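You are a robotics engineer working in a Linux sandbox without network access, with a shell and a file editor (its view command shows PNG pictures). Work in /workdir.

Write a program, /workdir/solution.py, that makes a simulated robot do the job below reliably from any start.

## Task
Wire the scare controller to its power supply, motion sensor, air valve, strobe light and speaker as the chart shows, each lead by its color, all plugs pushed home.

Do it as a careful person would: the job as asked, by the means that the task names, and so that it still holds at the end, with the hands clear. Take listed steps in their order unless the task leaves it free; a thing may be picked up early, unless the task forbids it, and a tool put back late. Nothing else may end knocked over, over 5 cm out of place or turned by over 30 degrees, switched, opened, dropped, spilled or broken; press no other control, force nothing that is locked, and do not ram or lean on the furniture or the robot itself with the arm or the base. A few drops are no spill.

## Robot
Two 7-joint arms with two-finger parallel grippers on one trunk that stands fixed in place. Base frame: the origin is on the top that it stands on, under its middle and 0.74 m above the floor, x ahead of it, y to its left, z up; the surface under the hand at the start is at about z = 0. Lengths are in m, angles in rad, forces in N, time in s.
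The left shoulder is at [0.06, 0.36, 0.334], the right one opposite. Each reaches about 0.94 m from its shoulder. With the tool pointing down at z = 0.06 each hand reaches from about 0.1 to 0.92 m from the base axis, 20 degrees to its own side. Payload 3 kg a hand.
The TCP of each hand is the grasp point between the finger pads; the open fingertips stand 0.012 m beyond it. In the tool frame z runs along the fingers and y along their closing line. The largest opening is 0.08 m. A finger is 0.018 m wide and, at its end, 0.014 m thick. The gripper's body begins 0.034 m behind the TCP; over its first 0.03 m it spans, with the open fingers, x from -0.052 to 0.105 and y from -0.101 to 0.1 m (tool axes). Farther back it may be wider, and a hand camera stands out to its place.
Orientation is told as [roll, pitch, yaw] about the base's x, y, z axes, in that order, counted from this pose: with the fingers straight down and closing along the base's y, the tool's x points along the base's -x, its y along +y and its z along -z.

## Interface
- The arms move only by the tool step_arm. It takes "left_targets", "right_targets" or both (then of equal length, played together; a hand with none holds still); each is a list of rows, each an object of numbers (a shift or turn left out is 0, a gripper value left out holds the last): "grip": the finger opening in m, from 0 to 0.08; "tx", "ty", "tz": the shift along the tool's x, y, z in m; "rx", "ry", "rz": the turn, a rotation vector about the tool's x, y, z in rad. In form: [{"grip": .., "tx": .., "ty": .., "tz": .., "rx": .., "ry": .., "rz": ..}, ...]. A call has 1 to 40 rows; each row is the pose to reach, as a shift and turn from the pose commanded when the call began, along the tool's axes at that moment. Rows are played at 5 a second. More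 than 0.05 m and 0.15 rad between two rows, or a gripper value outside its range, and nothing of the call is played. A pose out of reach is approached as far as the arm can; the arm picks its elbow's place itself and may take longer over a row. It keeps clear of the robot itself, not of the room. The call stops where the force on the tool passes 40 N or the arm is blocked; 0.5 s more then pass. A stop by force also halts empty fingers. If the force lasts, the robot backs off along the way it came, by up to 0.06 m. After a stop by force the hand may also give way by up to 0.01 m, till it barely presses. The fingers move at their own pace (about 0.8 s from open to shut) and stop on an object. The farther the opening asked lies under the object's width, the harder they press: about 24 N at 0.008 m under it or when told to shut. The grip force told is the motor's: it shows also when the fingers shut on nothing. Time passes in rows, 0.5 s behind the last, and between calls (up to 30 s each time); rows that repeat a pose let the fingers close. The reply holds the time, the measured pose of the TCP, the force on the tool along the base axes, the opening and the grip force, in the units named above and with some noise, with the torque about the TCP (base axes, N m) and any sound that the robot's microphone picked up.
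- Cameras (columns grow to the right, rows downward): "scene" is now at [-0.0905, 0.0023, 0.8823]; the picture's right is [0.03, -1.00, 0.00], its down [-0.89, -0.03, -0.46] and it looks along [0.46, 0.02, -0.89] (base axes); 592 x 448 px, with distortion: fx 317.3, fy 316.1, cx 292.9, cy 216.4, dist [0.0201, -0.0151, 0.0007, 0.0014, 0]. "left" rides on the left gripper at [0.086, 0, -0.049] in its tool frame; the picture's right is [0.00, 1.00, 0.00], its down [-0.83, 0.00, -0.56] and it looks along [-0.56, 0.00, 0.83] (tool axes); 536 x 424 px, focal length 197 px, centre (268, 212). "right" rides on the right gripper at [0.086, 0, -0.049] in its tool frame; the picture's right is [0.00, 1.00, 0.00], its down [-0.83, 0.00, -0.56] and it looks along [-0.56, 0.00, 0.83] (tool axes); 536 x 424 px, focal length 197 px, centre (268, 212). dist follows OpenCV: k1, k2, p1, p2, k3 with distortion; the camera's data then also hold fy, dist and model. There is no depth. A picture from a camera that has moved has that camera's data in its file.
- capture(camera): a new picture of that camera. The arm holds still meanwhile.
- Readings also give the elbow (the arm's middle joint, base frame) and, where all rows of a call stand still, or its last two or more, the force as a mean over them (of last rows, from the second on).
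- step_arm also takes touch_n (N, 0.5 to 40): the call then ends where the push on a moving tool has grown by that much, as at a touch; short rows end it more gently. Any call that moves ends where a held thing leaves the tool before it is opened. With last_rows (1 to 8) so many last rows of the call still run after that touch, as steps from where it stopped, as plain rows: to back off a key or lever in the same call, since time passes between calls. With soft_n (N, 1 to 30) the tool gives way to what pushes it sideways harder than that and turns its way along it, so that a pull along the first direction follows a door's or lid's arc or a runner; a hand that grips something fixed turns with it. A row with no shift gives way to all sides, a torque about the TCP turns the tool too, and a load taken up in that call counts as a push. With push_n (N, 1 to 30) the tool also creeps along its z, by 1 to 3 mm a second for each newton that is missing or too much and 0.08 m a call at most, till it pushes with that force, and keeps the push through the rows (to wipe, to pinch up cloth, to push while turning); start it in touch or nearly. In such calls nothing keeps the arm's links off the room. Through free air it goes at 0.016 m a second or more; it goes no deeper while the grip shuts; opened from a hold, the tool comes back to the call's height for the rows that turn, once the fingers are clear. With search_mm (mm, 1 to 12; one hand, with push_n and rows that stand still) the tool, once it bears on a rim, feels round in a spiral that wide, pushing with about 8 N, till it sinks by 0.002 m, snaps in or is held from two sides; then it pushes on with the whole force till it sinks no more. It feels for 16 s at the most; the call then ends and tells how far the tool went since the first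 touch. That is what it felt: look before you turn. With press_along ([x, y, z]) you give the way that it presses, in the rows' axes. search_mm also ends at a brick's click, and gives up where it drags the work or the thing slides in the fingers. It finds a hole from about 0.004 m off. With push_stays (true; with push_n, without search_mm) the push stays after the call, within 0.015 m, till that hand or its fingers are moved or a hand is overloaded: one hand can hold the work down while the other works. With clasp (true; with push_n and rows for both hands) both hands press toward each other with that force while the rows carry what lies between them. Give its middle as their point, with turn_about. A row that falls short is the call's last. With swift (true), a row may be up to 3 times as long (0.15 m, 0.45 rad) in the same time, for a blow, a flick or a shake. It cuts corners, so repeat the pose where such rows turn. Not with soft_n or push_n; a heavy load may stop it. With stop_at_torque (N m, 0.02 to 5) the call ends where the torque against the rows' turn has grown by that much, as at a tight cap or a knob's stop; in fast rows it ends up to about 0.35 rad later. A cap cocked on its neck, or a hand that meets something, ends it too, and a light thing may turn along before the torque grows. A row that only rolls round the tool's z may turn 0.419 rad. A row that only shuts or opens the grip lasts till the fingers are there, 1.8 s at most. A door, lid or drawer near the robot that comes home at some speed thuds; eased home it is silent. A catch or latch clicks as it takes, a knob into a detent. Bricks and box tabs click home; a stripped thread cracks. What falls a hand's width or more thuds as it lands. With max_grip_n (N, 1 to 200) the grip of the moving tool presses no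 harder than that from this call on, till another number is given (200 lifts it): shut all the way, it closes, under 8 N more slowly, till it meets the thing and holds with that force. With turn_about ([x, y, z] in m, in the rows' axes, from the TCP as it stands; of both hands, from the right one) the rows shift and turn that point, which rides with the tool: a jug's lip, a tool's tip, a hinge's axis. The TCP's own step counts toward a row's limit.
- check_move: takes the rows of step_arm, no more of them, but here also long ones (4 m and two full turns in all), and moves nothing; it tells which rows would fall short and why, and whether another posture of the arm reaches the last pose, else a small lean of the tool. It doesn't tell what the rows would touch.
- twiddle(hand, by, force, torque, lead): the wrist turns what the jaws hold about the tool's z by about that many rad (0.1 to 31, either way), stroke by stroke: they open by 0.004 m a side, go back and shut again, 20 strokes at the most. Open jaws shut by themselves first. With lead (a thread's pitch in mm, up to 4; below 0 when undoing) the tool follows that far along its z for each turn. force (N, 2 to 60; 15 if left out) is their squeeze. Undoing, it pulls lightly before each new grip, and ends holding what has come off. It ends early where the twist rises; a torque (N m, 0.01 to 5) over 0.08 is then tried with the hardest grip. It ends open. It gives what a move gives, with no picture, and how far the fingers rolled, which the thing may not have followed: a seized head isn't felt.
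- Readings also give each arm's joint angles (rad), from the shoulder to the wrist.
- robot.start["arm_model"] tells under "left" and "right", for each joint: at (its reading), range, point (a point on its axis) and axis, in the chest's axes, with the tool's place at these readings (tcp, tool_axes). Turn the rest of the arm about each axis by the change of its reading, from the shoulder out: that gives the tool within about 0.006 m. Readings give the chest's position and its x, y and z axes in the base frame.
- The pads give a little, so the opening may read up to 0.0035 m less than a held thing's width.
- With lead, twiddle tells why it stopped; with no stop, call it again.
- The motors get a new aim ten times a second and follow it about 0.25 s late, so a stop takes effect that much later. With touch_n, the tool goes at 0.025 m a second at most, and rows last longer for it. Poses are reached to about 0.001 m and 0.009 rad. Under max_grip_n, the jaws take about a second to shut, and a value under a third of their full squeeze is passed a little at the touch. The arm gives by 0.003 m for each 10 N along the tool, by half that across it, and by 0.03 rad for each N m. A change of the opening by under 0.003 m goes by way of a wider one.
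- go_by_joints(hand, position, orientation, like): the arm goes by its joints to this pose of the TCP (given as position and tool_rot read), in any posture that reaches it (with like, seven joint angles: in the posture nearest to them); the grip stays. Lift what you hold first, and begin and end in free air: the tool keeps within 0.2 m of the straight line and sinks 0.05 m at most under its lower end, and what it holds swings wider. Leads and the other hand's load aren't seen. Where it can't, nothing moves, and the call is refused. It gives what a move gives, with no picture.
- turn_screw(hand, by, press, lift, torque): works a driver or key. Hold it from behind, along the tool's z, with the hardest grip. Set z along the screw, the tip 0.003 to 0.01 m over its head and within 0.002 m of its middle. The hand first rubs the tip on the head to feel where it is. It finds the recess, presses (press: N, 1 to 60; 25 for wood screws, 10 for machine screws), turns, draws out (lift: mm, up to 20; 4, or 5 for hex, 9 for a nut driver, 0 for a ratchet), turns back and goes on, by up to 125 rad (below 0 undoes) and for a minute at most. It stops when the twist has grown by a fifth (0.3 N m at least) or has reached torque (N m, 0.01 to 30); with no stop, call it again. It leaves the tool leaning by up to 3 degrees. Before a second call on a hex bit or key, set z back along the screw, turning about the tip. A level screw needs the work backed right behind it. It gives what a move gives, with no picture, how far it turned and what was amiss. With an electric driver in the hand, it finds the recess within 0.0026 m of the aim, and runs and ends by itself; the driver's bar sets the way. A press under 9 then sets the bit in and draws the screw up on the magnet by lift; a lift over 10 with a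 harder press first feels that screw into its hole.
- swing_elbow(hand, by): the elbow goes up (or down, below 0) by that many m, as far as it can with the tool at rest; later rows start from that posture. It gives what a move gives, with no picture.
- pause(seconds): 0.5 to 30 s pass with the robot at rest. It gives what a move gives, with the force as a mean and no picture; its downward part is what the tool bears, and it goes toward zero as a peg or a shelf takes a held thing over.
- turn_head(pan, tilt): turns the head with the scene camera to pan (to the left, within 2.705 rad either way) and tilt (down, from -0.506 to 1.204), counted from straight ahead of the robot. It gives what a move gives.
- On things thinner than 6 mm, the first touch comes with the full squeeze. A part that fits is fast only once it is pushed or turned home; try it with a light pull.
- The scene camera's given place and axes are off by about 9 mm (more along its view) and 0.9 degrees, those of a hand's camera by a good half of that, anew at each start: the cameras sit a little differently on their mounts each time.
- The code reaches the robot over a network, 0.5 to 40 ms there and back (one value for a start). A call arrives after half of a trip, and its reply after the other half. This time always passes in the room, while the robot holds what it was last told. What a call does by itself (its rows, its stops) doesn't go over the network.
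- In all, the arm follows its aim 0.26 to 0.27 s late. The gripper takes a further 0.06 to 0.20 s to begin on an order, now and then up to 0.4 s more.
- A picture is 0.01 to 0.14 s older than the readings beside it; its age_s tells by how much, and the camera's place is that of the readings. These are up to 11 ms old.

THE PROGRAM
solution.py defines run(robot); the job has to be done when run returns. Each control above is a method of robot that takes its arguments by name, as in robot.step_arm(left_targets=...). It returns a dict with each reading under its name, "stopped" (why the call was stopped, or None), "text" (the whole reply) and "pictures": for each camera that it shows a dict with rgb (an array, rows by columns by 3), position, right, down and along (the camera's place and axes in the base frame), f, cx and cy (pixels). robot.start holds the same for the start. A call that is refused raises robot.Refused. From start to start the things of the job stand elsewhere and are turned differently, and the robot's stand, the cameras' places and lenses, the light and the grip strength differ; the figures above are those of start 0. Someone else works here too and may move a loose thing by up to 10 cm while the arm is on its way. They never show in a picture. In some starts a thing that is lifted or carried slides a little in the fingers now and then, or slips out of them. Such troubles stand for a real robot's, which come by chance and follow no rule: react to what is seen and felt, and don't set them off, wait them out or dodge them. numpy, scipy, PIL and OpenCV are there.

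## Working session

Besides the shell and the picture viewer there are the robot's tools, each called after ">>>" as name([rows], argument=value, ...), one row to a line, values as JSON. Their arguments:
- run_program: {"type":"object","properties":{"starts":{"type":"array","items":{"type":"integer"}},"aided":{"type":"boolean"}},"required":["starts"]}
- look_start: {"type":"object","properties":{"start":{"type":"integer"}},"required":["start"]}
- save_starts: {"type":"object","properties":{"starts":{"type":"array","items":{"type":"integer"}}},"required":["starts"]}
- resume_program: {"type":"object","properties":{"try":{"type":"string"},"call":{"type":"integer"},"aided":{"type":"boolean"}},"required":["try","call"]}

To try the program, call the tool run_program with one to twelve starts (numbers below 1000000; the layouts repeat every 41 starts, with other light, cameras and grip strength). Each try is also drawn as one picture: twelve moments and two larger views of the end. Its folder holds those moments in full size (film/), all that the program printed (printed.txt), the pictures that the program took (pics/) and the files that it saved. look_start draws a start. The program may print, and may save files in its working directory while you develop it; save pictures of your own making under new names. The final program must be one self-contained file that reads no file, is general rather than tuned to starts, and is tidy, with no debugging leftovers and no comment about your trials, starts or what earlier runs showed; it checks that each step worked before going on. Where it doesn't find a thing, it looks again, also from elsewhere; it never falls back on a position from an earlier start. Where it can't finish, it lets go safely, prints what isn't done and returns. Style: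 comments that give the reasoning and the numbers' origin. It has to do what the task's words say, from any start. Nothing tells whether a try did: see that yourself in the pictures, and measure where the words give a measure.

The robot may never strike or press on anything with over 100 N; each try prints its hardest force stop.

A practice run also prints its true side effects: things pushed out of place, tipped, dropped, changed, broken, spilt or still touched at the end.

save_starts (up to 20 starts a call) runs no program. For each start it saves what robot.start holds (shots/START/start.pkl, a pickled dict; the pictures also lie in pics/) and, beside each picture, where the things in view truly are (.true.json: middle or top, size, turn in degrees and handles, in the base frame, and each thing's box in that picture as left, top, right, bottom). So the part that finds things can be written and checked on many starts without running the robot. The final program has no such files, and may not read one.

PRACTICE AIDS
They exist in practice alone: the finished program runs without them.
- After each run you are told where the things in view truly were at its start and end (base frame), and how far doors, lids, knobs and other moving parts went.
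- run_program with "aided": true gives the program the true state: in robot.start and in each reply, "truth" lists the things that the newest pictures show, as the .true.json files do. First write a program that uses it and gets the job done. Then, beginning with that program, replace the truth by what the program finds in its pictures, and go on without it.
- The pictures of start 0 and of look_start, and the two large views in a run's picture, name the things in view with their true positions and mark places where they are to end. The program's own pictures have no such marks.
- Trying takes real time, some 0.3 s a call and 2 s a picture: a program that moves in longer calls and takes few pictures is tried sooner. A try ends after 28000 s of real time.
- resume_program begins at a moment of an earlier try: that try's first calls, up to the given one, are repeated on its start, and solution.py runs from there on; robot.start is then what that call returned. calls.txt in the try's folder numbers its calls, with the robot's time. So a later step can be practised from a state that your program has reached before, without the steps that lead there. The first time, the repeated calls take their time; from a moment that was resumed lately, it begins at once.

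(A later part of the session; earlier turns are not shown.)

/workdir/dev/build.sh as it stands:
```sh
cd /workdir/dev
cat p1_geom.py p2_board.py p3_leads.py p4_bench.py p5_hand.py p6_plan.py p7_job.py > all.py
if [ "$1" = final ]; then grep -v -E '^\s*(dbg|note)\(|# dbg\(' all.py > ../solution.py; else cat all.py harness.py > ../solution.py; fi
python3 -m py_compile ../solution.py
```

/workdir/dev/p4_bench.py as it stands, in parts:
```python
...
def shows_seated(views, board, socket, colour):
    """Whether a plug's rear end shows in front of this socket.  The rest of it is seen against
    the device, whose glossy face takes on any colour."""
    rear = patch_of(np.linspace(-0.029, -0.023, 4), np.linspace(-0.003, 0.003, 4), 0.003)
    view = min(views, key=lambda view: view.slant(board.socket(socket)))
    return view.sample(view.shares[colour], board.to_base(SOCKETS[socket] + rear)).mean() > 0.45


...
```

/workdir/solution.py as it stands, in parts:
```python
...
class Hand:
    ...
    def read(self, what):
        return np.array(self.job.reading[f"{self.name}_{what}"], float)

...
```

```bash
cd /workdir/dev; cat p2_board.py p3_leads.py lib.py show.py logs.py t19.py seat.py
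```

```text
# ---------------------------------------------------------------- finding the board
def is_orange(rgb):
    """The controller's paint, by colour ratios so that brightness doesn't matter."""
    red, green, blue = np.moveaxis(rgb.astype(np.float32) + 4, -1, 0)
    return (red > 1.65 * green) & (red < 4.0 * green) & (blue < 0.64 * green)


def rough_board(view):
    """The board to about 0.02 m, from the controller's outline; None if it isn't seen whole."""
    mask = is_orange(view.rgb).astype(np.uint8)
    for operation in (cv2.MORPH_CLOSE, cv2.MORPH_OPEN):      # lettering out, thin things out
        mask = cv2.morphologyEx(mask, operation, np.ones((5, 5)))
    count, labels, stats, centres = cv2.connectedComponentsWithStats(mask)
    if count < 2:
        return None
    largest = 1 + np.argmax(stats[1:, cv2.CC_STAT_AREA])
    mask = (labels == largest).astype(np.float32)

    def mismatch(place):
        drawn = np.zeros(mask.shape, np.uint8)
        corners = view.project(Board(*place).to_base(box_corners(CONTROLLER)))
        cv2.fillConvexPoly(drawn, cv2.convexHull(np.round(corners * 16).astype(np.int32)), 255,
                           cv2.LINE_AA, 4)
        return np.abs(drawn / 255 - mask).sum() / mask.sum()

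    middle = view.on_level(centres[largest], np.mean(CONTROLLER[2]))
    guess = np.array([middle[0] - np.mean(CONTROLLER[0]), middle[1], 0.0])
    simplex = np.vstack([guess, guess + np.diag([0.01, 0.01, 0.05])])
    best = minimize(mismatch, guess, method="Nelder-Mead",
                    options=dict(initial_simplex=simplex, xatol=3e-4, fatol=1e-3))
    return Board(*best.x) if best.fun < 0.3 else None


def round_marks(view, board):
    """Centres (board y, z) of the socket-like marks on the devices' front faces.

    A socket is a dark disc with a metal ring.  The faces are drawn flat, and a place counts
    where the grey values within 11 mm depend on little else than the distance from it.
    """
    cell = 0.0005
    z, y = np.meshgrid(np.arange(0.0, 0.085, cell), np.arange(-0.44, 0.34, cell), indexing="ij")
    points = board.to_base(np.stack([0 * y, y, z], axis=-1))
    face = view.sample(view.rgb.astype(np.float32).mean(axis=2), points)
    seen = view.sample(np.ones(view.rgb.shape[:2], np.float32), points)
    radius = np.hypot(*np.mgrid[-22:23, -22:23])
    whole = (radius <= 22).astype(np.float32)
    mean = cv2.filter2D(face, -1, whole / whole.sum())
    spread = cv2.filter2D(face * face, -1, whole / whole.sum()) - mean ** 2
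    explained = np.zeros_like(face)
    for inner in np.arange(0, 22, 1.375):
        ring = ((radius >= inner) & (radius < inner + 1.375)).astype(np.float32)
        explained += (cv2.filter2D(face, -1, ring / ring.sum()) - mean) ** 2 * ring.sum()
    score = explained / whole.sum() / (spread + 4.0)         # 4: the variance of the grain
    score[cv2.erode(seen, whole.astype(np.uint8)) < 1] = 0
    marks = []
    for row, column in np.argwhere((score > 0.5) & (score == cv2.dilate(score, np.ones((21, 21))))):
        near = np.s_[max(row - 2, 0):row + 3, max(column - 2, 0):column + 3]
        weight = np.maximum(score[near] - 0.85 * score[row, column], 0)
        marks.append([np.average(y[near], weights=weight), np.average(z[near], weights=weight)])
    return np.array(marks).reshape(-1, 2)


def sight_sockets(view, board, rough):
    """{socket: its pixel}.  With a rough board, the controller's row of five is searched for."""
    marks = round_marks(view, board)
    found = {}
    if rough:
        for first, last in itertools.permutations(marks, 2):
            if 0.13 < first[0] - last[0] < 0.23 and abs(first[1] - last[1]) < 0.015:
                gaps = np.linalg.norm(np.linspace(first, last, 5)[:, None] - marks, axis=2)
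                if gaps.min(axis=1).max() < 0.003 and abs(first[0] + last[0]) < 0.08:
                    found = dict(zip(range(2, 7), marks[gaps.argmin(axis=1)]))
    elif len(marks):
        for socket, y in enumerate(SOCKET_Y):
            gaps = np.linalg.norm(marks - [y, SOCKET_Z], axis=1)
            if gaps.min() < 0.012:
                found[socket] = marks[gaps.argmin()]
    return {socket: view.project(board.to_base([0.0, *mark])) for socket, mark in found.items()}


def adjust(board, sightings):
    """The board and both cameras' mounts that explain all (hand, picture, sockets) best.

    Gives the board, {hand: mount} and the typical miss in pixels.
    """
    def misses(values):
        fitted, mounts = Board(*values[:3]), dict(zip(HANDS, values[3:].reshape(2, 6)))
        return np.concatenate([
            (View(picture, mounts[hand]).project(fitted.socket(list(sockets)))
             - list(sockets.values())).ravel() for hand, picture, sockets in sightings])

    # Pixels are good to about 0.4; a mount is off by some 6 mm and half a degree.
    spread = np.tile([0.006] * 3 + [0.01] * 3, 2)
    start = np.r_[board.origin[:2], board.yaw, np.zeros(12)]
    best = least_squares(lambda values: np.r_[misses(values) / 0.4, values[3:] / spread], start,
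                         loss="soft_l1", f_scale=2.0, x_scale=0.01).x
    return Board(*best[:3]), dict(zip(HANDS, best[3:].reshape(2, 6))), np.median(abs(misses(best)))


# ---------------------------------------------------------------- seeing the leads
# Hues are (log red/green, log blue/green), which light and shade leave alone.
HUES = {"yellow": (0.21, -1.30), "red": (1.03, -0.11), "green": (-0.66, -0.52),
        "blue": (-0.39, 0.56), "black": (0.02, 0.0)}
BENCH_HUE = np.array([0.10, -0.26], np.float32)


def hues(rgb):
    red, green, blue = np.log(np.moveaxis(rgb.astype(np.float32) + 4, -1, 0))
    return np.stack([red - green, blue - green], axis=-1)


def ramp(values, low, high):
    return np.clip((values - low) / (high - low), 0, 1)


def colour_shares(rgb):
    """For each lead colour, a picture of how much each pixel belongs to it (0 to 1)."""
    hue = hues(cv2.GaussianBlur(rgb.astype(np.float32), (0, 0), 0.6))
    bench = np.linalg.norm(hue - BENCH_HUE, axis=2) < 0.12
    bench_hue = np.median(hue[bench], axis=0) if bench.sum() > 5000 else BENCH_HUE
    hue -= bench_hue
    strength = np.linalg.norm(hue, axis=2) + 1e-6
    shares = {}
    for colour, pure in HUES.items():
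        pure = np.float32(pure) - bench_hue
        along = hue @ pure / np.linalg.norm(pure)
        if colour != "black":
            likeness = 0.91 if colour == "yellow" else 0.80  # orange lies close to yellow
            shares[colour] = (ramp(along / np.linalg.norm(pure), 0.17, 0.70)
                              * ramp(along / strength, likeness, likeness + 0.05))
            continue
        # Black is dark and grey: shadows keep the bench's hue, and stains are lighter.  A
        # far black cable is too thin to show its hue, so any thin dark line counts as well.
        grey = rgb.astype(np.float32).mean(axis=2) + 1
        lit = cv2.blur(grey * bench, (91, 91)) + 0.02 * np.percentile(grey, 70)
        lit /= cv2.blur(bench.astype(np.float32), (91, 91)) + 0.02
        patch = ramp(along, 0.04, 0.15) * ramp(grey / lit, 0.85, 0.62)
        line = ramp(grey / cv2.morphologyEx(grey, cv2.MORPH_CLOSE, np.ones((7, 7))), 0.85, 0.65)
        tint = np.linalg.norm(hue - pure / 2, axis=2)
        coloured = cv2.dilate(ramp(tint, 0.28, 0.40), np.ones((5, 5)))
        # A glossy black plug mirrors the orange controller: the very dark may be tinted more.
        deep = ramp(grey / lit, 0.5, 0.38) * ramp(tint, 0.65, 0.5)
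        shares[colour] = np.maximum(np.maximum(patch, line) * (1 - coloured), deep)
    return shares


def read_chart(view, board):
    """{colour: (left socket, right socket)} as the chart shows it, or None.

    The chart draws the devices side by side as they stand on the board, the controller in
    orange, with a plug of the lead's colour under every socket.
    """
    rgb = view.rgb
    mask = is_orange(rgb).astype(np.uint8)
    real = view.project(board.to_base(box_corners(CONTROLLER)))
    cv2.fillConvexPoly(mask, cv2.convexHull(np.int32(real)), 0)
    mask = cv2.morphologyEx(mask, cv2.MORPH_CLOSE, np.ones((7, 7)))
    mask = cv2.morphologyEx(mask, cv2.MORPH_OPEN, np.ones((15, 15)))
    outlines = cv2.findContours(mask, cv2.RETR_EXTERNAL, cv2.CHAIN_APPROX_SIMPLE)[0]
    if not outlines:
        return None
    # The hand's camera hangs upside down: the box's lower edge has the lowest row numbers,
    # and its left end the higher column.
    corners = cv2.boxPoints(cv2.minAreaRect(max(outlines, key=cv2.contourArea)))
    corners = corners[np.argsort(corners[:, 1])]
    right, left = corners[:2][np.argsort(corners[:2, 0])]
    down = corners[:2].mean(axis=0) - corners[2:].mean(axis=0)
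    steps = np.arange(-1.3, 2.7, 0.004)                      # in widths of the orange box
    for below in (0.14, 0.2, 0.28, 0.36):                    # in its heights
        line = (left + below * down + steps[:, None] * (right - left)).astype(np.float32)
        strip = cv2.remap(rgb, line[None, :, 0], line[None, :, 1], cv2.INTER_LINEAR,
                          borderMode=cv2.BORDER_REPLICATE)[0].astype(np.float32)
        ink = strip.min(axis=1) < 0.6 * np.median(strip.min(axis=1))
        runs = [run for run, in ndimage.find_objects(ndimage.label(ink)[0])
                if 3 < run.stop - run.start < 40]
        seen = [hues(np.median(strip[run], axis=0)) for run in runs]
        colours = [min(HUES, key=lambda c: np.linalg.norm(hue - HUES[c])) for hue in seen]
        on_controller = [i for i, run in enumerate(runs) if 0 < steps[run].mean() < 1]
        if sorted(colours) == sorted(2 * list(HUES)) and on_controller == [2, 3, 4, 5, 6]:
            return {c: tuple(i for i in range(10) if colours[i] == c) for c in HUES}
    return None


def prism(rings, squareness):
    """Points round the plug's axis; rings are (place along the axis, half width)."""
    angle = np.linspace(0, 2 * np.pi, 16, endpoint=False)
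    reach = (np.abs(np.cos(angle)) ** squareness + np.abs(np.sin(angle)) ** squareness)
    unit = np.stack([np.cos(angle), np.sin(angle)], axis=1) / reach[:, None] ** (1 / squareness)
    return np.array([[x, *(half * point)] for x, half in rings for point in unit])


# A plug's own frame: origin in the middle of its body, x toward the pin.
PLUG_HALF_LENGTH, PLUG_HALF_WIDTH = 0.015, 0.007
PLUG_BODY = prism([(0.015, 0.0064), (0.013, 0.007), (-0.008, 0.007), (-0.015, 0.0055)], 3.8)
PLUG_SLEEVE = prism([(-0.015, 0.0042), (-0.026, 0.0022)], 2.0)
LYING_CABLE = prism([(-0.022, 0.0035), (-0.045, 0.008)], 2.0)    # wherever it may bend to
HELD_CABLE = prism([(-0.022, 0.003), (-0.040, 0.003)], 2.0)      # seen end on, it hides more


class Plug:
    def __init__(self, colour, centre, axes):
        self.colour, self.centre, self.axes = colour, np.asarray(centre, float), axes
        self.match = 0.0                 # how well its outline fits the pictures, up to 1
        self.covered = 0.0               # the share of its body that other leads hide

    @property
    def yaw(self):
        return np.arctan2(self.axes[1, 0], self.axes[0, 0])

    def place(self, points):
        return self.centre + np.asarray(points, float) @ self.axes.T

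    def changed(self, change):
        """Shifted and turned by these six numbers, in its own frame."""
        turn = Rotation.from_rotvec(change[3:]).as_matrix()
        return Plug(self.colour, self.place(change[:3]), self.axes @ turn)


def depth_inside(corners, pixels):
    """How many pixels each of these lies inside the corners' convex outline."""
    outline = corners[cv2.convexHull(corners.astype(np.float32), returnPoints=False)[:, 0]]
    edges = np.roll(outline, -1, axis=0) - outline
    inward = edges[:, ::-1] * [-1, 1] / (np.linalg.norm(edges, axis=1, keepdims=True) + 1e-9)
    return (pixels @ inward.T - (outline * inward).sum(axis=1)).min(axis=1)


def plug_depth(view, plug, pixels):
    return np.maximum(*(depth_inside(view.project(plug.place(part)), pixels)
                        for part in (PLUG_BODY, PLUG_SLEEVE)))


def pixels_round(view, plug, reach, held):
    """The pixels within reach of the plug, with their shares of its own and of other colours."""
    corners = view.project(plug.place(np.vstack([PLUG_BODY, PLUG_SLEEVE])))
    low = np.maximum(corners.min(axis=0) - reach, 0).astype(int)
    high = np.minimum(corners.max(axis=0) + reach + 1, view.rgb.shape[1::-1]).astype(int)
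    pixels = np.mgrid[low[0]:max(high[0], low[0]), low[1]:max(high[1], low[1])].reshape(2, -1).T
    pixels = pixels[plug_depth(view, plug, pixels) > -reach]
    # The cable has the plug's colour, and would draw the outline along itself.
    cable = view.project(plug.place(HELD_CABLE if held else LYING_CABLE))
    pixels = pixels[depth_inside(cable, pixels) < -1.0]
    at = pixels[:, 1], pixels[:, 0]
    own = view.shares[plug.colour][at]
    others = [share[at] for colour, share in view.shares.items() if colour != plug.colour]
    # A held plug's top is seen at a flat angle, and there it mirrors the bench.
    return pixels, ramp(own, 0.1, 0.4) if held else own, np.max(others, axis=0)


def fit_plug(views, guess, spread, held=False):
    """The plug near the guess whose outline fits its colour in the views best.

    spread tells how far each of the six numbers of Plug.changed is expected to be off.  A
    seventh number is fitted along: blur makes a colour spill over its edge by some 0.4 pixel.
    """
    spread = np.r_[spread, 0.4]
    free = spread > 0
    change = np.zeros(7)

    def misses(values, patches, blur):
        change[free] = values * spread[free]
        plug, spill = guess.changed(change[:6]), 0.15 + change[6]
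        parts = [weight * (np.tanh((plug_depth(view, plug, pixels) + spill) / blur) / 2 + 0.5 - own)
                 for view, pixels, own, weight in patches]
        return np.concatenate(parts + [1.2 * values])

    values = np.zeros(free.sum())
    for reach, blur in ((12, 3.0), (5, 1.4), (3, 0.9)):      # first coarsely, then at the edge
        patches = []
        for view in views:
            pixels, own, other = pixels_round(view, guess.changed(change[:6]), reach, held)
            weight = 1 - ramp(other - own, 0.2, 0.6)         # other leads may hide it
            patches.append((view, pixels, own, weight * view.trusted(pixels, guess.colour)))
        values = least_squares(misses, values, args=(patches, blur), ftol=1e-3, max_nfev=12).x
        change[free] = values * spread[free]
    plug = guess.changed(change[:6])
    matches = []
    for view in views:
        pixels, own, other = pixels_round(view, plug, 3, held)
        inside = plug_depth(view, plug, pixels) > 0
        weight = view.trusted(pixels, plug.colour) * (other - own < 0.4)
        matches.append(weight @ (own * inside) / (weight @ np.maximum(own, inside) + 9))
        core = depth_inside(view.project(plug.place(PLUG_BODY)), pixels) > 1.5
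        plug.covered = max(plug.covered, (core & (other - own > 0.5)).sum() / (core.sum() + 1))
    plug.match = min(matches)
    # A plug goes in at any roll about its pin, so the roll is not kept.
    plug.axes = plug.changed([0, 0, 0, -np.arctan2(plug.axes[2, 1], plug.axes[2, 2]), 0, 0]).axes
    return plug
# offline access to a logged run
from logs import *
import re,sys
dbg=note=lambda *a:None
truth_near=lambda p:''
exec(''.join(open(f'/workdir/dev/{f}').read() for f in ('p1_geom.py','p2_board.py','p3_leads.py','p4_bench.py','p5_hand.py','p6_plan.py','p7_job.py')))
WIRING={'black':(0,3),'yellow':(1,2),'green':(4,9),'blue':(5,8),'red':(6,7)}
COL={s:c for c,ss in WIRING.items() for s in ss}
class Run:
    def __init__(s,name):
        s.name=name; s.L=load_log(name); s.txt=open(f'/workdir/runs/{name}/log.txt').read().split('\n')
        sights=[]
        num=lambda t:np.array(t.split(),float)
        s.mount={}; cam='left'
        for l in s.txt:
            m=re.search(r'picture (\d+) (\w+)',l)
            if m: cam=m.group(2)
            if l.startswith('sockets'):
                g=re.findall(r'\[([^\]]*)\]',l); o=num(g[1]); s.mount[cam]=num(g[2])/1000
                s.board=Board(o[0],o[1],float(l.split(']')[2].split()[0]))
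        class R:
            start=s.L[0]
            def capture(r,camera): return {'pictures':{camera:r.pic}}
        s.robot=R(); s.job=Job(s.robot); s.job.board=s.board; s.job.wiring=WIRING
        for h in s.job.hands: h.mount=s.mount[h.name]
    def view(s,i):
        e=s.L[i]; s.job.reading=e['reading']; s.robot.pic=e['picture']; h=s.job.hands[e['camera']=='right']; s.job.hand=h
        return h.look()
    def plugs(s,i,c=None): return [t for t in s.L[i]['truth'] or [] if t['name'].endswith('plug') and (c is None or t['name'].startswith(c))]
    def gaps(s,i):
        out={}
        for t in s.plugs(i):
            c=t['name'].split()[0]
            for k in WIRING[c]:
                d=s.board.socket(k)-t['centre']
                if abs(d[1])<0.007 and abs(d[2])<0.007 and d[0]<0.03: out[k]=0.436+0.002*(c in('yellow','green'))-t['centre'][0]
        return out
    def surveys(s):
        return [i for i,e in enumerate(s.L) if i and 'picture' in e and e['picture']['along'][2]<-0.99 and e['picture']['position'][2]>0.28]
from lib import *
def topview(b,x0=0,x1=160,S=2):
    pts=b.board.to_base(GRID)
    fine=cv2.resize(pts,None,fx=S,fy=S,interpolation=cv2.INTER_LINEAR)
    ch=cv2.resize(b.choice.astype(np.uint8),None,fx=S,fy=S,interpolation=cv2.INTER_NEAREST)
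    im=np.choose(ch[...,None],[v.sample(v.rgb,fine) for v in b.views])
    im=np.clip(im*(150/np.median(im)),0,255).astype(np.uint8)
    im[cv2.resize((~b.seen).astype(np.uint8),None,fx=S,fy=S,interpolation=cv2.INTER_NEAREST)>0]//=2
    def px(p):
        q=(b.board.from_base(p)-GRID[0,0])/CELL; return (int((q[1]+.5)*S),int((q[0]+.5)*S))
    for c,ps in b.plugs.items():
        for p in ps:
            cv2.arrowedLine(im,px(p.centre),px(p.place([0.03,0,0])),(255,0,255),1)
    return im,px
def crop(im,S=2): return np.ascontiguousarray(im[::-1,::-1][:165*S,40*S:500*S])
import pickle,cv2,numpy as np
np.set_printoptions(suppress=True,precision=4,linewidth=200)
def load_log(run):
    L=pickle.load(open(f'/workdir/runs/{run}/log.pkl','rb'))
    for e in L:
        if e[0]=='capture': e[2]['picture']['rgb']=cv2.imdecode(e[2]['picture']['rgb'],1)
    return [e[2] for e in L]
def sheet(ims,cols=3,name='a',scale=1):
    ims=[cv2.resize(i,None,fx=scale,fy=scale,interpolation=cv2.INTER_CUBIC if scale>1 else cv2.INTER_AREA) if scale!=1 else i for i in ims]
    ims=[np.dstack([i]*3) if i.ndim==2 else i for i in ims]
    h=max(i.shape[0] for i in ims); w=max(i.shape[1] for i in ims)
    ims=[cv2.copyMakeBorder(np.ascontiguousarray(i),0,h-i.shape[0],0,w-i.shape[1],cv2.BORDER_CONSTANT) for i in ims]
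    while len(ims)%cols: ims.append(ims[0]*0)
    cv2.imwrite(f'/workdir/tmp/{name}.png',np.vstack([np.hstack(ims[i:i+cols]) for i in range(0,len(ims),cols)])[:,:,::-1])
from lib import *
r=Run(sys.argv[1]); S=r.surveys(); print(S)
ims=[]
for a,b in list(zip(S[::2],S[1::2])):
    vs=[r.view(a),r.view(b)]
    pts=r.board.to_base(GRID)
    sl=np.array([np.linalg.norm(pts-v.position,axis=2) for v in vs]).argmin(0)
    im=np.where(sl[...,None]==0,vs[0].sample(vs[0].rgb,pts),vs[1].sample(vs[1].rgb,pts))
    ims.append(im[::-1,::-1][:160,30:500])
sheet(ims,3)
# when do plugs sit in sockets, by truth
from logs import *
import sys,re
SY=np.array([0.270, 0.170, 0.088, 0.044, 0.0, -0.044, -0.088, -0.170, -0.263, -0.370])
COL={0:'black',3:'black',1:'yellow',2:'yellow',4:'green',9:'green',5:'blue',8:'blue',6:'red',7:'red'}
for run in sys.argv[1:]:
    L=pickle.load(open(f'/workdir/runs/{run}/log.pkl','rb')); txt=open(f'/workdir/runs/{run}/log.txt').read().split('\n')
    by=float([l for l in txt if l.startswith('sockets')][-1].split('] [')[1].split()[1])
    state={}; print(run,by); step=''
    for l in txt:
        if l.startswith('== step'): step=l
        m=re.search(r'picture (\d+)',l)
        if not m: continue
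        e=L[int(m.group(1))][2]
        for t in e['truth'] or []:
            if t['name'].endswith('plug'):
                c=t['centre']
                for s in range(10):
                    if COL[s]==t['name'].split()[0]:
                        x=c[0]-0.002*(COL[s] in('yellow','green'))
                        if abs(c[1]-by-SY[s])<0.006 and abs(c[2]-0.042)<0.006 and x>0.42:
                            g=round((0.436-x)*1000)
                            if s in state and abs(state[s]-g)>1 or s not in state and g>1: print('   socket',s,'gap',g,'pic',m.group(1),'t',e['reading']['clock'],step)
                            state[s]=g
        for s in list(state):
            T=[t for t in e['truth'] or [] if t['name']==COL[s]+' plug']
            if len(T)==2 and not any(abs(t['centre'][1]-by-SY[s])<0.006 and abs(t['centre'][2]-0.042)<0.006 and t['centre'][0]>0.42 for t in T):
                print('   socket',s,'OUT pic',m.group(1),'t',e['reading']['clock'],step); del state[s]
```

```bash
cd /workdir/dev; python3 - <<'E'
s=open('p4_bench.py').read()
s=s.replace("np.linspace(-0.029, -0.023, 4), np.linspace(-0.003, 0.003, 4), 0.003)","np.linspace(-0.037, -0.028, 4), np.linspace(-0.003, 0.003, 4), 0.001)")
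s=s.replace(".mean() > 0.45",".mean() > 0.52")
open('p4_bench.py','w').write(s)
E
cat t27.py; bash build.sh; grep -n "0.52" ../solution.py
```

```text
from lib import *
res=collections.defaultdict(list)
for r in (0,3,5,16,20,24):
    R=Run(f'012_start{r}'); S=R.surveys(); job=R.job
    for i,j in list(zip(S[::2],S[1::2])):
        G={**R.gaps(i),**R.gaps(j)}; job.filled=set(G)
        V=[R.view(i),R.view(j)]
        for k in range(10):
            view=min(V,key=lambda v:v.slant(job.board.socket(k)))
            out=[]
            for x0,x1,z in ((-0.029,-0.023,0.003),(-0.033,-0.026,0.002),(-0.037,-0.028,0.001)):
                rear=patch_of(np.linspace(x0,x1,4),np.linspace(-0.003,0.003,4),z)
                out.append(view.sample(view.shares[COL[k]],job.board.to_base(SOCKETS[k]+rear)).mean())
            res[COL[k],k in G].append(out)
for k in sorted(res):
    a=np.array(res[k]); print(k,len(a),np.percentile(a,[0,5,50] if k[1] else [50,95,100],axis=0).round(2).T.tolist())
271:HUES = {"yellow": (0.21, -1.30), "red": (1.03, -0.11), "green": (-0.66, -0.52),
474:    return view.sample(view.shares[colour], board.to_base(SOCKETS[socket] + rear)).mean() > 0.52
```

>>> run_program(starts=[0,3,5,20], aided=true)

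```text
start 0: the program ran to its end; ended at 816 s after 440 calls; force stops 0; side effects: none; picture: runs/016_start0/film.png
truly, at the start (base frame, m): yellow lead middle [0.351, 0.044, 0.003]; yellow plug middle [0.368, 0.283, 0.007], turned 176.0 degrees; yellow plug middle [0.334, -0.195, 0.007], turned -3.0 degrees; black lead middle [0.275, -0.066, 0.004]; black plug middle [0.232, 0.166, 0.007], turned -173.0 degrees; black plug middle [0.342, -0.293, 0.007], turned 15.0 degrees; green lead middle [0.225, 0.061, 0.003]; green plug middle [0.262, 0.333, 0.007], turned -8.0 degrees; green plug middle [0.186, -0.211, 0.007], turned 172.0 degrees; blue lead middle [0.393, -0.106, 0.003]; blue plug middle [0.419, 0.128, 0.007], turned -15.0 degrees; blue plug middle [0.402, -0.343, 0.007], turned 6.0 degrees; red lead middle [0.284, -0.103, 0.003]; red plug middle [0.284, 0.133, 0.007], turned 2.0 degrees; red plug middle [0.285, -0.339, 0.007], turned 0.0 degrees; wiring chart middle [0.675, -0.006, 0.133], turned -89.0 degrees
truly, at the end (base frame, m): yellow lead middle [0.342, 0.118, 0.02]; yellow plug middle [0.438, 0.215, 0.042], turned -53.0 degrees; yellow plug middle [0.438, 0.133, 0.042], turned 125.0 degrees; black lead middle [0.321, 0.201, 0.019]; black plug middle [0.436, 0.315, 0.042], turned 18.0 degrees; black plug middle [0.436, 0.089, 0.042], turned -104.0 degrees; green lead middle [0.328, -0.14, 0.02]; green plug middle [0.438, 0.045, 0.042], turned -87.0 degrees; green plug middle [0.438, -0.325, 0.042], turned -116.0 degrees; blue lead middle [0.337, -0.074, 0.019]; blue plug middle [0.436, 0.001, 0.042], turned 60.0 degrees; blue plug middle [0.436, -0.218, 0.042], turned -116.0 degrees; red lead middle [0.312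, -0.092, 0.017]; red plug middle [0.436, -0.043, 0.042], turned -60.0 degrees; red plug middle [0.436, -0.125, 0.042], turned -100.0 degrees
blue 8 along l move; blue 8 across l in; blue 5 along l move; blue 5 across l in; yellow 1 along r move; yellow 1 across r in; yellow 2 across l in; black 3 across l in; black 0 across r in; red 7 across l in; red 6 cable l move; red 6 across r in; green 9 across l in; green 4 across r in; !! All ten plugs sit where the chart shows them, and each was p
calls 440 checks 14 real s 658 clock 815.7 elbow -0.3643

start 3: the program ran to its end; ended at 1166 s after 645 calls; force stops 4, the hardest at 57 N; side effects: none; picture: runs/016_start3/film.png
truly, at the start (base frame, m): yellow lead middle [0.383, 0.044, 0.004]; yellow plug middle [0.332, 0.278, 0.007], turned 11.0 degrees; yellow plug middle [0.43, -0.19, 0.007], turned -176.0 degrees; black lead middle [0.248, 0.013, 0.003]; black plug middle [0.288, 0.247, 0.008], turned -136.0 degrees; black plug middle [0.209, -0.221, 0.007], turned -9.0 degrees; green lead middle [0.276, 0.046, 0.004]; green plug middle [0.268, 0.32, 0.007], turned -178.0 degrees; green plug middle [0.289, -0.227, 0.007], turned 1.0 degrees; blue lead middle [0.388, -0.094, 0.003]; blue plug middle [0.421, 0.141, 0.007], turned 175.0 degrees; blue plug middle [0.355, -0.328, 0.007], turned -9.0 degrees; red lead middle [0.27, -0.079, 0.003]; red plug middle [0.293, 0.155, 0.007], turned -178.0 degrees; red plug middle [0.251, -0.314, 0.007], turned -5.0 degrees; wiring chart middle [0.678, 0.016, 0.133], turned -92.0 degrees
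truly, at the end (base frame, m): yellow lead middle [0.313, 0.157, 0.019]; yellow plug middle [0.438, 0.215, 0.042], turned -77.0 degrees; yellow plug middle [0.438, 0.133, 0.042], turned -103.0 degrees; black lead middle [0.321, 0.199, 0.02]; black plug middle [0.436, 0.315, 0.042], turned -78.0 degrees; black plug middle [0.436, 0.089, 0.042], turned 129.0 degrees; green lead middle [0.338, -0.128, 0.022]; green plug middle [0.438, 0.045, 0.042], turned 90.0 degrees; green plug middle [0.438, -0.325, 0.042], turned 30.0 degrees; blue lead middle [0.324, -0.111, 0.02]; blue plug middle [0.436, 0.001, 0.042], turned 92.0 degrees; blue plug middle [0.436, -0.218, 0.042], turned 35.0 degrees; red lead middle [0.313, -0.088, 0.022]; red plug middle [0.436, -0.043, 0.042], turned -89.0 degrees; red plug middle [0.436, -0.125, 0.042], turned -129.0 degrees
Looking again: stopped (right hand): the force on the tool passed its limit at 57 N (the readings are from after the stop); the commanded pose is now the measured one
yellow 1 across r in; yellow 2 along r move; !! Looking again: stopped (right hand): the force on the tool p; yellow 2 across l in; blue 8 along l move; !! blue lead: stopped in row 4 (left hand): the held thing left; blue 8 along l move; blue 8 across l in; blue 5 cable l move; blue 5 across l in; red 7 along l move; red 7 across l in; red 6 cable r move; red 6 cable r move; red 6 across r in; !! red lead: it snagged on something; red 6 cable l move; !! red lead: it snagged on something; red 6 across l in; !! red lead: another lead hangs over the plug; red 6 cable l move; !! red lead: a finger landed on something; black 0 across r in; black 3 across l in; green 4 across r in; green 9 cable l move; green 9 across l in; red 6 cable l move; red 6 across r in;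 !! All ten plugs sit where the chart shows them, and each was p
calls 645 checks 23 real s 976 clock 1166.0 elbow -0.3664

start 5: the program ran to its end; ended at 986 s after 538 calls; force stops 0; side effects: none; picture: runs/016_start5/film.png
truly, at the start (base frame, m): yellow lead middle [0.431, 0.147, 0.003]; yellow plug middle [0.431, 0.387, 0.007], turned 0.0 degrees; yellow plug middle [0.431, -0.093, 0.007], turned 179.0 degrees; black lead middle [0.196, -0.094, 0.003]; black plug middle [0.154, 0.14, 0.007], turned 10.0 degrees; black plug middle [0.236, -0.328, 0.007], turned -170.0 degrees; green lead middle [0.304, 0.052, 0.003]; green plug middle [0.33, 0.326, 0.007], turned -6.0 degrees; green plug middle [0.275, -0.221, 0.007], turned 174.0 degrees; blue lead middle [0.378, -0.15, 0.003]; blue plug middle [0.396, 0.087, 0.007], turned 175.0 degrees; blue plug middle [0.353, -0.386, 0.007], turned -9.0 degrees; red lead middle [0.415, -0.001, 0.003]; red plug middle [0.409, 0.237, 0.007], turned 0.0 degrees; red plug middle [0.419, -0.238, 0.007], turned 0.0 degrees; wiring chart middle [0.685, 0.033, 0.133], turned -91.0 degrees
truly, at the end (base frame, m): yellow lead middle [0.313, 0.158, 0.018]; yellow plug middle [0.438, 0.215, 0.042], turned -71.0 degrees; yellow plug middle [0.438, 0.133, 0.042], turned -136.0 degrees; black lead middle [0.321, 0.202, 0.021]; black plug middle [0.436, 0.315, 0.042], turned 93.0 degrees; black plug middle [0.436, 0.089, 0.042], turned 111.0 degrees; green lead middle [0.335, -0.132, 0.019]; green plug middle [0.438, 0.045, 0.042], turned -78.0 degrees; green plug middle [0.438, -0.325, 0.042], turned 90.0 degrees; blue lead middle [0.327, -0.125, 0.015]; blue plug middle [0.436, 0.001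, 0.042], turned 67.0 degrees; blue plug middle [0.436, -0.218, 0.042], turned -94.0 degrees; red lead middle [0.311, -0.074, 0.02]; red plug middle [0.436, -0.043, 0.042], turned 24.0 degrees; red plug middle [0.436, -0.125, 0.042], turned -133.0 degrees
yellow 2 along l move; yellow 1 along r move; yellow 1 across r in; yellow 2 across l in; red 7 along l move; red 7 across l in; red 6 cable l move; red 6 along r move; red 6 across r in; blue 5 reversed r move; blue 5 across r in; blue 8 across l in; green 4 across r in; green 9 cable l move; !! green lead: it snagged on something; doubt [6]; absent 6; green 9 across l in; red 6 across l in; black 0 across r in; black 3 across l in; !! All ten plugs sit where the chart shows them, and each was p
calls 538 checks 18 real s 802 clock 986.3 elbow -0.3751

start 20: the program ran to its end; ended at 1241 s after 708 calls; force stops 1, the hardest at 40 N; side effects: none; picture: runs/016_start20/film.png
truly, at the start (base frame, m): yellow lead middle [0.376, 0.043, 0.003]; yellow plug middle [0.379, 0.283, 0.007], turned 179.0 degrees; yellow plug middle [0.37, -0.197, 0.007], turned 0.0 degrees; black lead middle [0.323, -0.158, 0.004]; black plug middle [0.287, 0.076, 0.007], turned -108.0 degrees; black plug middle [0.345, -0.395, 0.007], turned -172.0 degrees; green lead middle [0.306, 0.132, 0.003]; green plug middle [0.343, 0.404, 0.007], turned -8.0 degrees; green plug middle [0.267, -0.141, 0.007], turned 172.0 degrees; blue lead middle [0.398, -0.073, 0.003]; blue plug middle [0.4, 0.165, 0.007], turned -179.0 degrees; blue plug middle [0.389, -0.311, 0.007], turned 4.0 degrees; red lead middle [0.298, -0.07, 0.003]; red plug middle [0.325, 0.165, 0.007], turned -5.0 degrees; red plug middle [0.278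, -0.306, 0.007], turned -6.0 degrees; wiring chart middle [0.68, 0.139, 0.133], turned -90.0 degrees
truly, at the end (base frame, m): yellow lead middle [0.359, 0.15, 0.021]; yellow plug middle [0.438, 0.265, 0.042], turned -84.0 degrees; yellow plug middle [0.438, 0.183, 0.042], turned 91.0 degrees; black lead middle [0.336, 0.218, 0.023]; black plug middle [0.436, 0.365, 0.042], turned -91.0 degrees; black plug middle [0.436, 0.139, 0.042], turned -95.0 degrees; green lead middle [0.331, -0.086, 0.018]; green plug middle [0.438, 0.095, 0.042], turned -21.0 degrees; green plug middle [0.438, -0.275, 0.042], turned -97.0 degrees; blue lead middle [0.328, -0.031, 0.019]; blue plug middle [0.436, 0.051, 0.042], turned -86.0 degrees; blue plug middle [0.436, -0.168, 0.042], turned -95.0 degrees; red lead middle [0.315, -0.055, 0.026]; red plug middle [0.436, 0.007, 0.042], turned 90.0 degrees; red plug middle [0.436, -0.075, 0.042], turned 175.0 degrees
Looking again: stopped in row 3 (right hand): the force on the tool passed its limit at 40 N (the readings are from after the stop); the commanded pose is now the measured one
blue 5 along r move; blue 5 across r in; blue 8 along l move; blue 8 across l in; yellow 1 along r move; yellow 1 across r in; yellow 2 across l in; black 3 across l in; black 0 across r in; green 9 across l in; green 4 cable r move; !! green lead: a finger landed on something; green 4 cable r move; !! green lead: a finger landed on something; green 4 cable r move; !! green lead: a finger landed on something; green 4 cable r move; !! green lead: a finger landed on something; red 7 across l in; red 6 cable l move; !! red lead: it snagged on something; doubt [5]; absent 5; red 6 cable l move; !! red lead: a finger landed on something; red 6 cable l move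; !! red lead: a finger landed on something; red 6 cable l move; !! red lead: a finger landed on something; blue 5 across l in; red 6 cable l move; !! red lead: a finger landed on something; red 6 along r move; !! red lead: it snagged on something; red 6 cable r move; !! red lead: it snagged on something; red 6 across r in; green 4 across r in; !! green lead: it snagged on something; green 4 cable r move; green 4 across r in; !! Looking again: stopped in row 3 (right hand): the force on t; !! All ten plugs sit where the chart shows them, and each was p
calls 708 checks 27 real s 1092 clock 1240.5 elbow -0.365
```

```bash
cd /workdir/runs; grep -n -B14 -A6 "passed its limit" 016_start3/log.txt | cut -c1-330 | head -90
```

```text
79-    #59 r t=98.7 [0.4095, -0.1541, 0.1108] [-0.007, -0.402, -0.314] F [0.7, -0.3, -0.1] w 0.0394    
80-    #60 picture 19 right
81-aim 1 [ 0.414  -0.1545  0.0076] [-62.4287   0.3655] m0.91 c0.00 ERR [ 0.3 -0.2  0.6] tilt 90/90 yaw -150.0
82-    #61 r t=102.9 [0.4076, -0.1533, 0.0517] [0.002, -0.403, -0.304] F [0.3, 0.2, 0.4] w 0.0394    
83-    #62 picture 20 right
84-aim 2 [ 0.4131 -0.154   0.0083] [-63.4531   1.8625] m0.90 c0.00 ERR [-0.5 -0.8  1.4] tilt 90/88 yaw -150.0
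85-    #63 r t=103.8 [0.4077, -0.1527, 0.04] [0.002, -0.403, -0.323] F [-0.1, 0.1, 0.5] w 0.0394    
86-    #64 r t=106.1 [0.4075, -0.1508, 0.0202] [0.0, -0.394, -0.321] F [0.4, 0.6, 1.4] w 0.0394 {'touch_n': 3.0}   
87-    #65 r t=107.3 [0.4056, -0.1519, 0.0208] [-0.005, -0.394, -0.326] F [-7.0, -2.9, 5.3] w 0.0152    
88-    #66 r t=113.4 [0.3315, -0.1144, 0.0748] [0.003, -0.403, -0.307] F [0.1, 0.5, 0.3] w 0.0132 {'touch_n': 4.0}   
89-    #67 r t=114.5 [0.3292, -0.112, 0.0355] [0.0, -0.398, -0.316] F [-0.4, 0.4, -0.1] w 0.0132    
90-    #68 r t=115.9 [0.3302, -0.1121, 0.0292] [-0.002, -0.398, -0.314] F [0.4, 0.1, -0.1] w 0.0132 {'touch_n': 4.0} stopped in row 4 (right hand): the force on the tool changed by as much as was asked; the commanded pose now l  
91-    #69 r t=117.1 [0.3313, -0.1123, 0.0291] [-0.002, -0.398, -0.314] F [-0.5, -0.1, 0.5] w 0.0402    
92-    #70 r t=119.1 [0.3303, -0.1122, 0.161] [0.002, -0.398, -0.316] F [0.5, -0.2, -0.3] w 0.0402    
93:    #71 r t=122.1 [0.4769, -0.1685, 0.1289] [-0.108, 0.14, -0.536] F [-1.4, 0.5, 0.3] w 0.0402  stopped (right hand): the force on the tool passed its limit at 57 N (the readings are from after the stop); t  J [1.478, 0.349, -1.035, 2.395, 0.503, 0.805, 0.579]
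94:>> Looking again: stopped (right hand): the force on the tool passed its limit at 57 N (the readings are from after the stop); the commanded pose is now the measured one
95-    #72 r t=123.6 [0.4766, -0.1684, 0.1613] [-0.117, 0.136, -0.536] F [-0.1, 0.9, -0.2] w 0.0423    
96-    #73 r t=126.2 [0.421, -0.1751, 0.2202] [-0.002, 0.593, -0.003] F [0.9, -0.6, -0.3] w 0.0423    J [0.489, 0.063, -0.113, 2.267, 0.216, 1.377, 0.272]
97-    #74 r t=127.3 [0.421, -0.1751, 0.2201] [-0.002, 0.593, -0.003] F [-0.4, 0.0, 0.1] w 0.08    
98-    #75 picture 21 right
99-    #76 r t=130.1 [0.4234, 0.1741, 0.2225] [-0.002, 0.593, 0.003] F [0.5, -0.1, -0.1] w 0.08    
100-    #77 picture 22 right
--
233-option blue 5 [0.4136 0.141  0.007 ] 53 m0.68 c0.00 pinned None (2.3, 'cable', 'left', array([ 0.2428, -0.0591,  0.012 , -2.2777,  0.    ,  0.    ]))
234-    #177 l t=313.0 [0.4585, 0.143, 0.1389] [0.002, 0.594, 0.007] F [-0.1, -0.3, 0.1] w 0.0797    
235-    #178 picture 45 left
236-option blue 5 [0.4136 0.141  0.007 ] 53 m0.68 c0.00 pinned None (2.3, 'cable', 'left', array([ 0.2428, -0.059 ,  0.012 , -2.2777,  0.    ,  0.    ]))
237-    #179 l t=317.1 [0.3824, 0.0186, 0.1394] [0.0, 0.593, 0.0] F [-0.8, 0.0, 0.2] w 0.0797    
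238-    #180 picture 46 left
239-option blue 5 [0.4136 0.141  0.007 ] 53 m0.68 c0.00 pinned None (2.27, 'cable', 'left', array([ 0.2428, -0.059 ,  0.012 , -2.2777,  0.    ,  0.    ]))
240-== step 317.1 blue 5 cable l move 2.27
241-Grasp(hand=<<run_path>.Hand object at 0x7f0b8c669a90>, kind='cable', turn=3.141592653589793, lean=0.0, opening=0.02, low=0.0, aside=0.0, cost=np.float64(1.2297963651681947)) -2.081172176460063 0.0
242-    #182 l t=324.1 [0.3387, 0.0196, 0.1033] [-0.002, 0.002, -2.08] F [0.5, -0.6, -0.8] w 0.0201    
243-    #183 picture 47 left
244-    #184 l t=325.5 [0.3394, 0.0213, 0.0431] [0.0, -0.004, -2.087] F [0.8, -0.6, -0.4] w 0.0201    
245-    #185 picture 48 left
246-    #186 l t=326.3 [0.3392, 0.0191, 0.0293] [-0.003, 0.004, -2.079] F [-0.3, -0.4, 0.1] w 0.0201    
247:    #187 l t=328.8 [0.338, 0.0186, 0.0124] [0.0, -0.004, -2.08] F [0.0, 0.8, 0.6] w 0.0201 {'touch_n': 3.0} stopped in row 9 (left hand): the force on the tool passed its limit at 40 N (the readings are from after the   
248-    #188 l t=329.7 [0.338, 0.0186, 0.0123] [0.0, -0.004, -2.08] F [0.2, 0.1, 0.3] w 0.003    
249-    #189 l t=336.2 [0.2435, -0.0583, 0.0367] [-0.002, 0.003, -2.274] F [0.0, -1.3, 0.0] w 0.003 {'touch_n': 4.0}   
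250-    #190 l t=336.9 [0.2425, -0.0599, 0.0256] [0.003, -0.004, -2.283] F [0.3, 0.0, -0.6] w 0.003    
251-    #191 l t=338.8 [0.2421, -0.0592, 0.0161] [-0.002, 0.004, -2.283] F [0.1, 0.1, 1.2] w 0.003 {'touch_n': 4.0} stopped in row 6 (left hand): the force on the tool changed by as much as was asked; the commanded pose now li  
252-    #192 l t=339.7 [0.2424, -0.0581, 0.0162] [-0.002, 0.003, -2.272] F [-0.6, -0.1, 0.2] w 0.02    
253-    #193 l t=341.3 [0.2415, -0.0594, 0.1603] [-0.002, 0.004, -2.274] F [-0.1, -1.0, -0.5] w 0.02    
--
356-    #270 r t=486.4 [0.4196, -0.0602, 0.3003] [0.0, 0.002, 0.0] F [0.1, 0.0, -0.2] w 0.08    J [0.672, -0.199, 0.021, 2.381, 0.005, 0.962, 0.691]
357-    #271 r t=488.9 [0.3342, 0.1716, 0.1391] [0.0, 0.592, -0.003] F [-0.2, 0.1, 0.1] w 0.08    
358-    #272 picture 68 right
359-option red 6 [0.2905 0.1713 0.007 ] 96 m0.86 c0.00 pinned -0.017999999999999995 (2.17, 'cable', 'right', array([ 0.3187, -0.0513,  0.012 ,  1.6971,  0.    ,  0.    ]))
360-    #273 r t=492.7 [0.3379, 0.0691, 0.1394] [0.0, 0.592, -0.002] F [-0.2, 0.9, -0.2] w 0.08    
361-    #274 picture 69 right
362-option red 6 [0.2905 0.1713 0.007 ] 96 m0.86 c0.00 pinned -0.017999999999999995 (2.19, 'cable', 'right', array([ 0.3222, -0.0477,  0.012 ,  1.7146,  0.    ,  0.    ]))
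363-== step 492.7 red 6 cable r move 2.19
364-Grasp(hand=<<run_path>.Hand object at 0x7f0b8c63aad0>, kind='cable', turn=0.0, lean=0.0, opening=0.02, low=0.0, aside=0.0, cost=np.float64(1.1414000000000002)) 1.4122535368601081 0.0
365-    #276 r t=498.6 [0.2946, 0.0561, 0.1027] [-0.002, 0.002, 1.416] F [0.2, 0.4, 0.0] w 0.0197    
366-    #277 picture 70 right
367-    #278 r t=500.0 [0.2902, 0.058, 0.0438] [0.002, -0.003, 1.414] F [-1.1, 0.4, -0.9] w 0.0197    
368-    #279 picture 71 right
369-    #280 r t=500.8 [0.2934, 0.0571, 0.0289] [0.002, -0.003, 1.416] F [-1.0, -0.1, 0.6] w 0.0197    
370:    #281 r t=503.0 [0.2915, 0.0567, 0.0125] [0.002, 0.007, 1.414] F [0.1, 0.0, -0.1] w 0.0198 {'touch_n': 3.0} stopped in row 8 (right hand): the force on the tool passed its limit at 40 N (the readings are from after the  
371-    #282 r t=503.9 [0.2914, 0.0566, 0.0125] [0.002, 0.005, 1.414] F [-0.4, 0.1, 0.0] w 0.0028    
372-    #283 r t=509.8 [0.3221, -0.0474, 0.0356] [-0.003, 0.0, 1.717] F [0.3, 0.2, 0.2] w 0.0028 {'touch_n': 4.0}   
373-    #284 r t=510.6 [0.3222, -0.0478, 0.0262] [-0.004, 0.0, 1.716] F [-0.2, 0.1, -1.1] w 0.0028    
374-    #285 r t=512.3 [0.322, -0.0474, 0.0134] [0.002, 0.0, 1.712] F [-0.8, -0.1, -0.3] w 0.0028 {'touch_n': 4.0}   
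375-    #286 r t=513.5 [0.3219, -0.0475, 0.0133] [0.004, 0.0, 1.712] F [0.4, -1.4, -0.2] w 0.02    
376-    #287 r t=515.0 [0.3209, -0.0475, 0.1591] [0.002, -0.002, 1.712] F [0.3, -0.2, -0.3] w 0.02    
--
623-    #479 picture 120 left
624-option green 9 [ 0.2301 -0.1465  0.007 ] -54 m0.90 c0.00 pinned -0.017999999999999995 (2.55, 'cable', 'left', array([ 0.1249, -0.0361,  0.012 , -3.9512,  0.    ,  0.    ]))
625-    #480 l t=881.8 [0.2154, -0.0779, 0.1404] [-0.002, 0.597, 0.0] F [0.3, -0.3, 0.8] w 0.0802    
626-    #481 picture 121 left
627-option green 9 [ 0.2301 -0.1465  0.007 ] -54 m0.90 c0.00 pinned -0.017999999999999995 (2.51, 'cable', 'left', array([ 0.1249, -0.0361,  0.012 , -3.9512,  0.    ,  0.    ]))
628-== step 881.8 green 9 cable l move 2.51
629-Grasp(hand=<<run_path>.Hand object at 0x7f0b8c669a90>, kind='cable', turn=3.141592653589793, lean=0.0, opening=0.02, low=0.0, aside=0.0, cost=np.float64(1.0651338375945754)) -4.013616683411616 0.0
630-    #482 l t=888.2 [0.1859, -0.0797, 0.1459] [0.0, 0.201, -2.658] F [0.7, -0.1, 0.7] w 0.0802    
631-    #483 l t=891.0 [0.1721, -0.0793, 0.1501] [0.002, -0.005, 2.304] F [0.4, -0.1, 0.1] w 0.0802    
632-    #485 l t=892.3 [0.1709, -0.0794, 0.1011] [0.0, 0.004, 2.266] F [0.2, 1.0, 0.6] w 0.0201    
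633-    #486 picture 122 left
634-    #487 l t=893.7 [0.1707, -0.0792, 0.0443] [0.0, 0.003, 2.274] F [0.6, -0.4, -0.8] w 0.0201    
635-    #488 picture 123 left
636-    #489 l t=894.5 [0.1702, -0.0799, 0.0299] [0.0, -0.007, 2.265] F [0.1, -0.1, 0.2] w 0.0201    
637:    #490 l t=896.8 [0.1693, -0.08, 0.0128] [0.002, 0.0, 2.271] F [-0.6, 0.0, -0.5] w 0.0201 {'touch_n': 3.0} stopped in row 9 (left hand): the force on the tool passed its limit at 40 N (the readings are from after the   
638-    #491 l t=897.8 [0.1693, -0.0799, 0.0127] [0.002, 0.0, 2.271] F [0.2, -0.1, -0.4] w 0.0029    
639-    #492 l t=901.8 [0.1244, -0.035, 0.0371] [0.0, 0.002, 2.332] F [-0.2, 0.2, -0.7] w 0.0028 {'touch_n': 4.0}   
640-    #493 l t=902.6 [0.1251, -0.0362, 0.0259] [-0.002, 0.0, 2.332] F [0.1, -0.3, -0.3] w 0.0028    
641-    #494 l t=904.3 [0.1256, -0.0367, 0.0122] [-0.002, 0.0, 2.332] F [0.8, 0.2, 0.3] w 0.003 {'touch_n': 4.0}   
642-    #495 l t=905.3 [0.1255, -0.0367, 0.0122] [-0.002, 0.0, 2.332] F [-0.3, 0.8, -0.3] w 0.0198    
643-    #496 l t=906.9 [0.1249, -0.0369, 0.1602] [0.002, -0.004, 2.33] F [0.8, 0.9, -0.9] w 0.0198    
```

```bash
cd /workdir/runs; grep -n -B8 -A6 "passed its limit" 016_start20/log.txt | cut -c1-330 | head -60
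```

```text
855-    #661 r t=1171.6 [0.4292, 0.0958, 0.051] [-0.009, -0.255, -0.002] F [0.2, 1.0, 0.2] w 0.0283    
856-    #662 r t=1172.7 [0.4365, 0.0951, 0.1153] [0.0, -0.264, -0.005] F [0.6, -0.6, 0.3] w 0.0283    
857-    #663 r t=1173.8 [0.428, 0.0523, 0.0681] [0.004, -0.256, -0.005] F [-0.2, 0.2, 0.3] w 0.0283    
858-    #664 r t=1176.0 [0.43, 0.0499, 0.0509] [-0.005, -0.26, 0.007] F [0.0, 0.3, -0.7] w 0.0283 {'touch_n': 4.0}   
859-    #665 r t=1176.9 [0.4302, 0.0508, 0.0513] [-0.003, -0.26, 0.009] F [0.3, 2.3, 0.6] w 0.0142    
860-    #666 r t=1178.5 [0.4337, 0.0509, 0.0512] [-0.009, -0.25, 0.014] F [-21.6, 0.5, 4.2] w 0.0142 {'push_n': 20.0}   
861-pressed 5 [ 4.5355 -0.2793  0.7896] False
862-    #667 r t=1179.8 [0.4337, 0.0507, 0.0511] [-0.009, -0.25, 0.012] F [-0.4, 0.9, 0.0] w 0.0279    
863:    #668 r t=1180.8 [0.4392, 0.0493, 0.0671] [-0.009, -0.258, 0.004] F [-0.1, -0.3, -0.6] w 0.0279  stopped in row 3 (right hand): the force on the tool passed its limit at 40 N (the readings are from after the  
864:>> Looking again: stopped in row 3 (right hand): the force on the tool passed its limit at 40 N (the readings are from after the stop); the commanded pose is now the measured one
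865-    #669 r t=1181.9 [0.4393, 0.0496, 0.1594] [-0.009, -0.258, 0.005] F [0.4, -0.5, 0.1] w 0.0279    
866-    #670 r t=1184.5 [0.4208, 0.2197, 0.22] [0.004, 0.592, 0.007] F [-0.2, -0.2, 0.4] w 0.0279    J [0.646, 0.822, 0.37, 1.183, 0.206, 1.531, 0.904]
867-    #671 r t=1185.6 [0.4221, 0.2206, 0.2203] [-0.007, 0.594, -0.007] F [0.2, -0.4, -0.8] w 0.0797    
868-    #672 picture 172 right
869-    #673 r t=1188.4 [0.4208, -0.125, 0.2188] [0.002, 0.592, -0.003] F [0.2, -0.2, -1.0] w 0.0797    
870-    #674 picture 173 right
```

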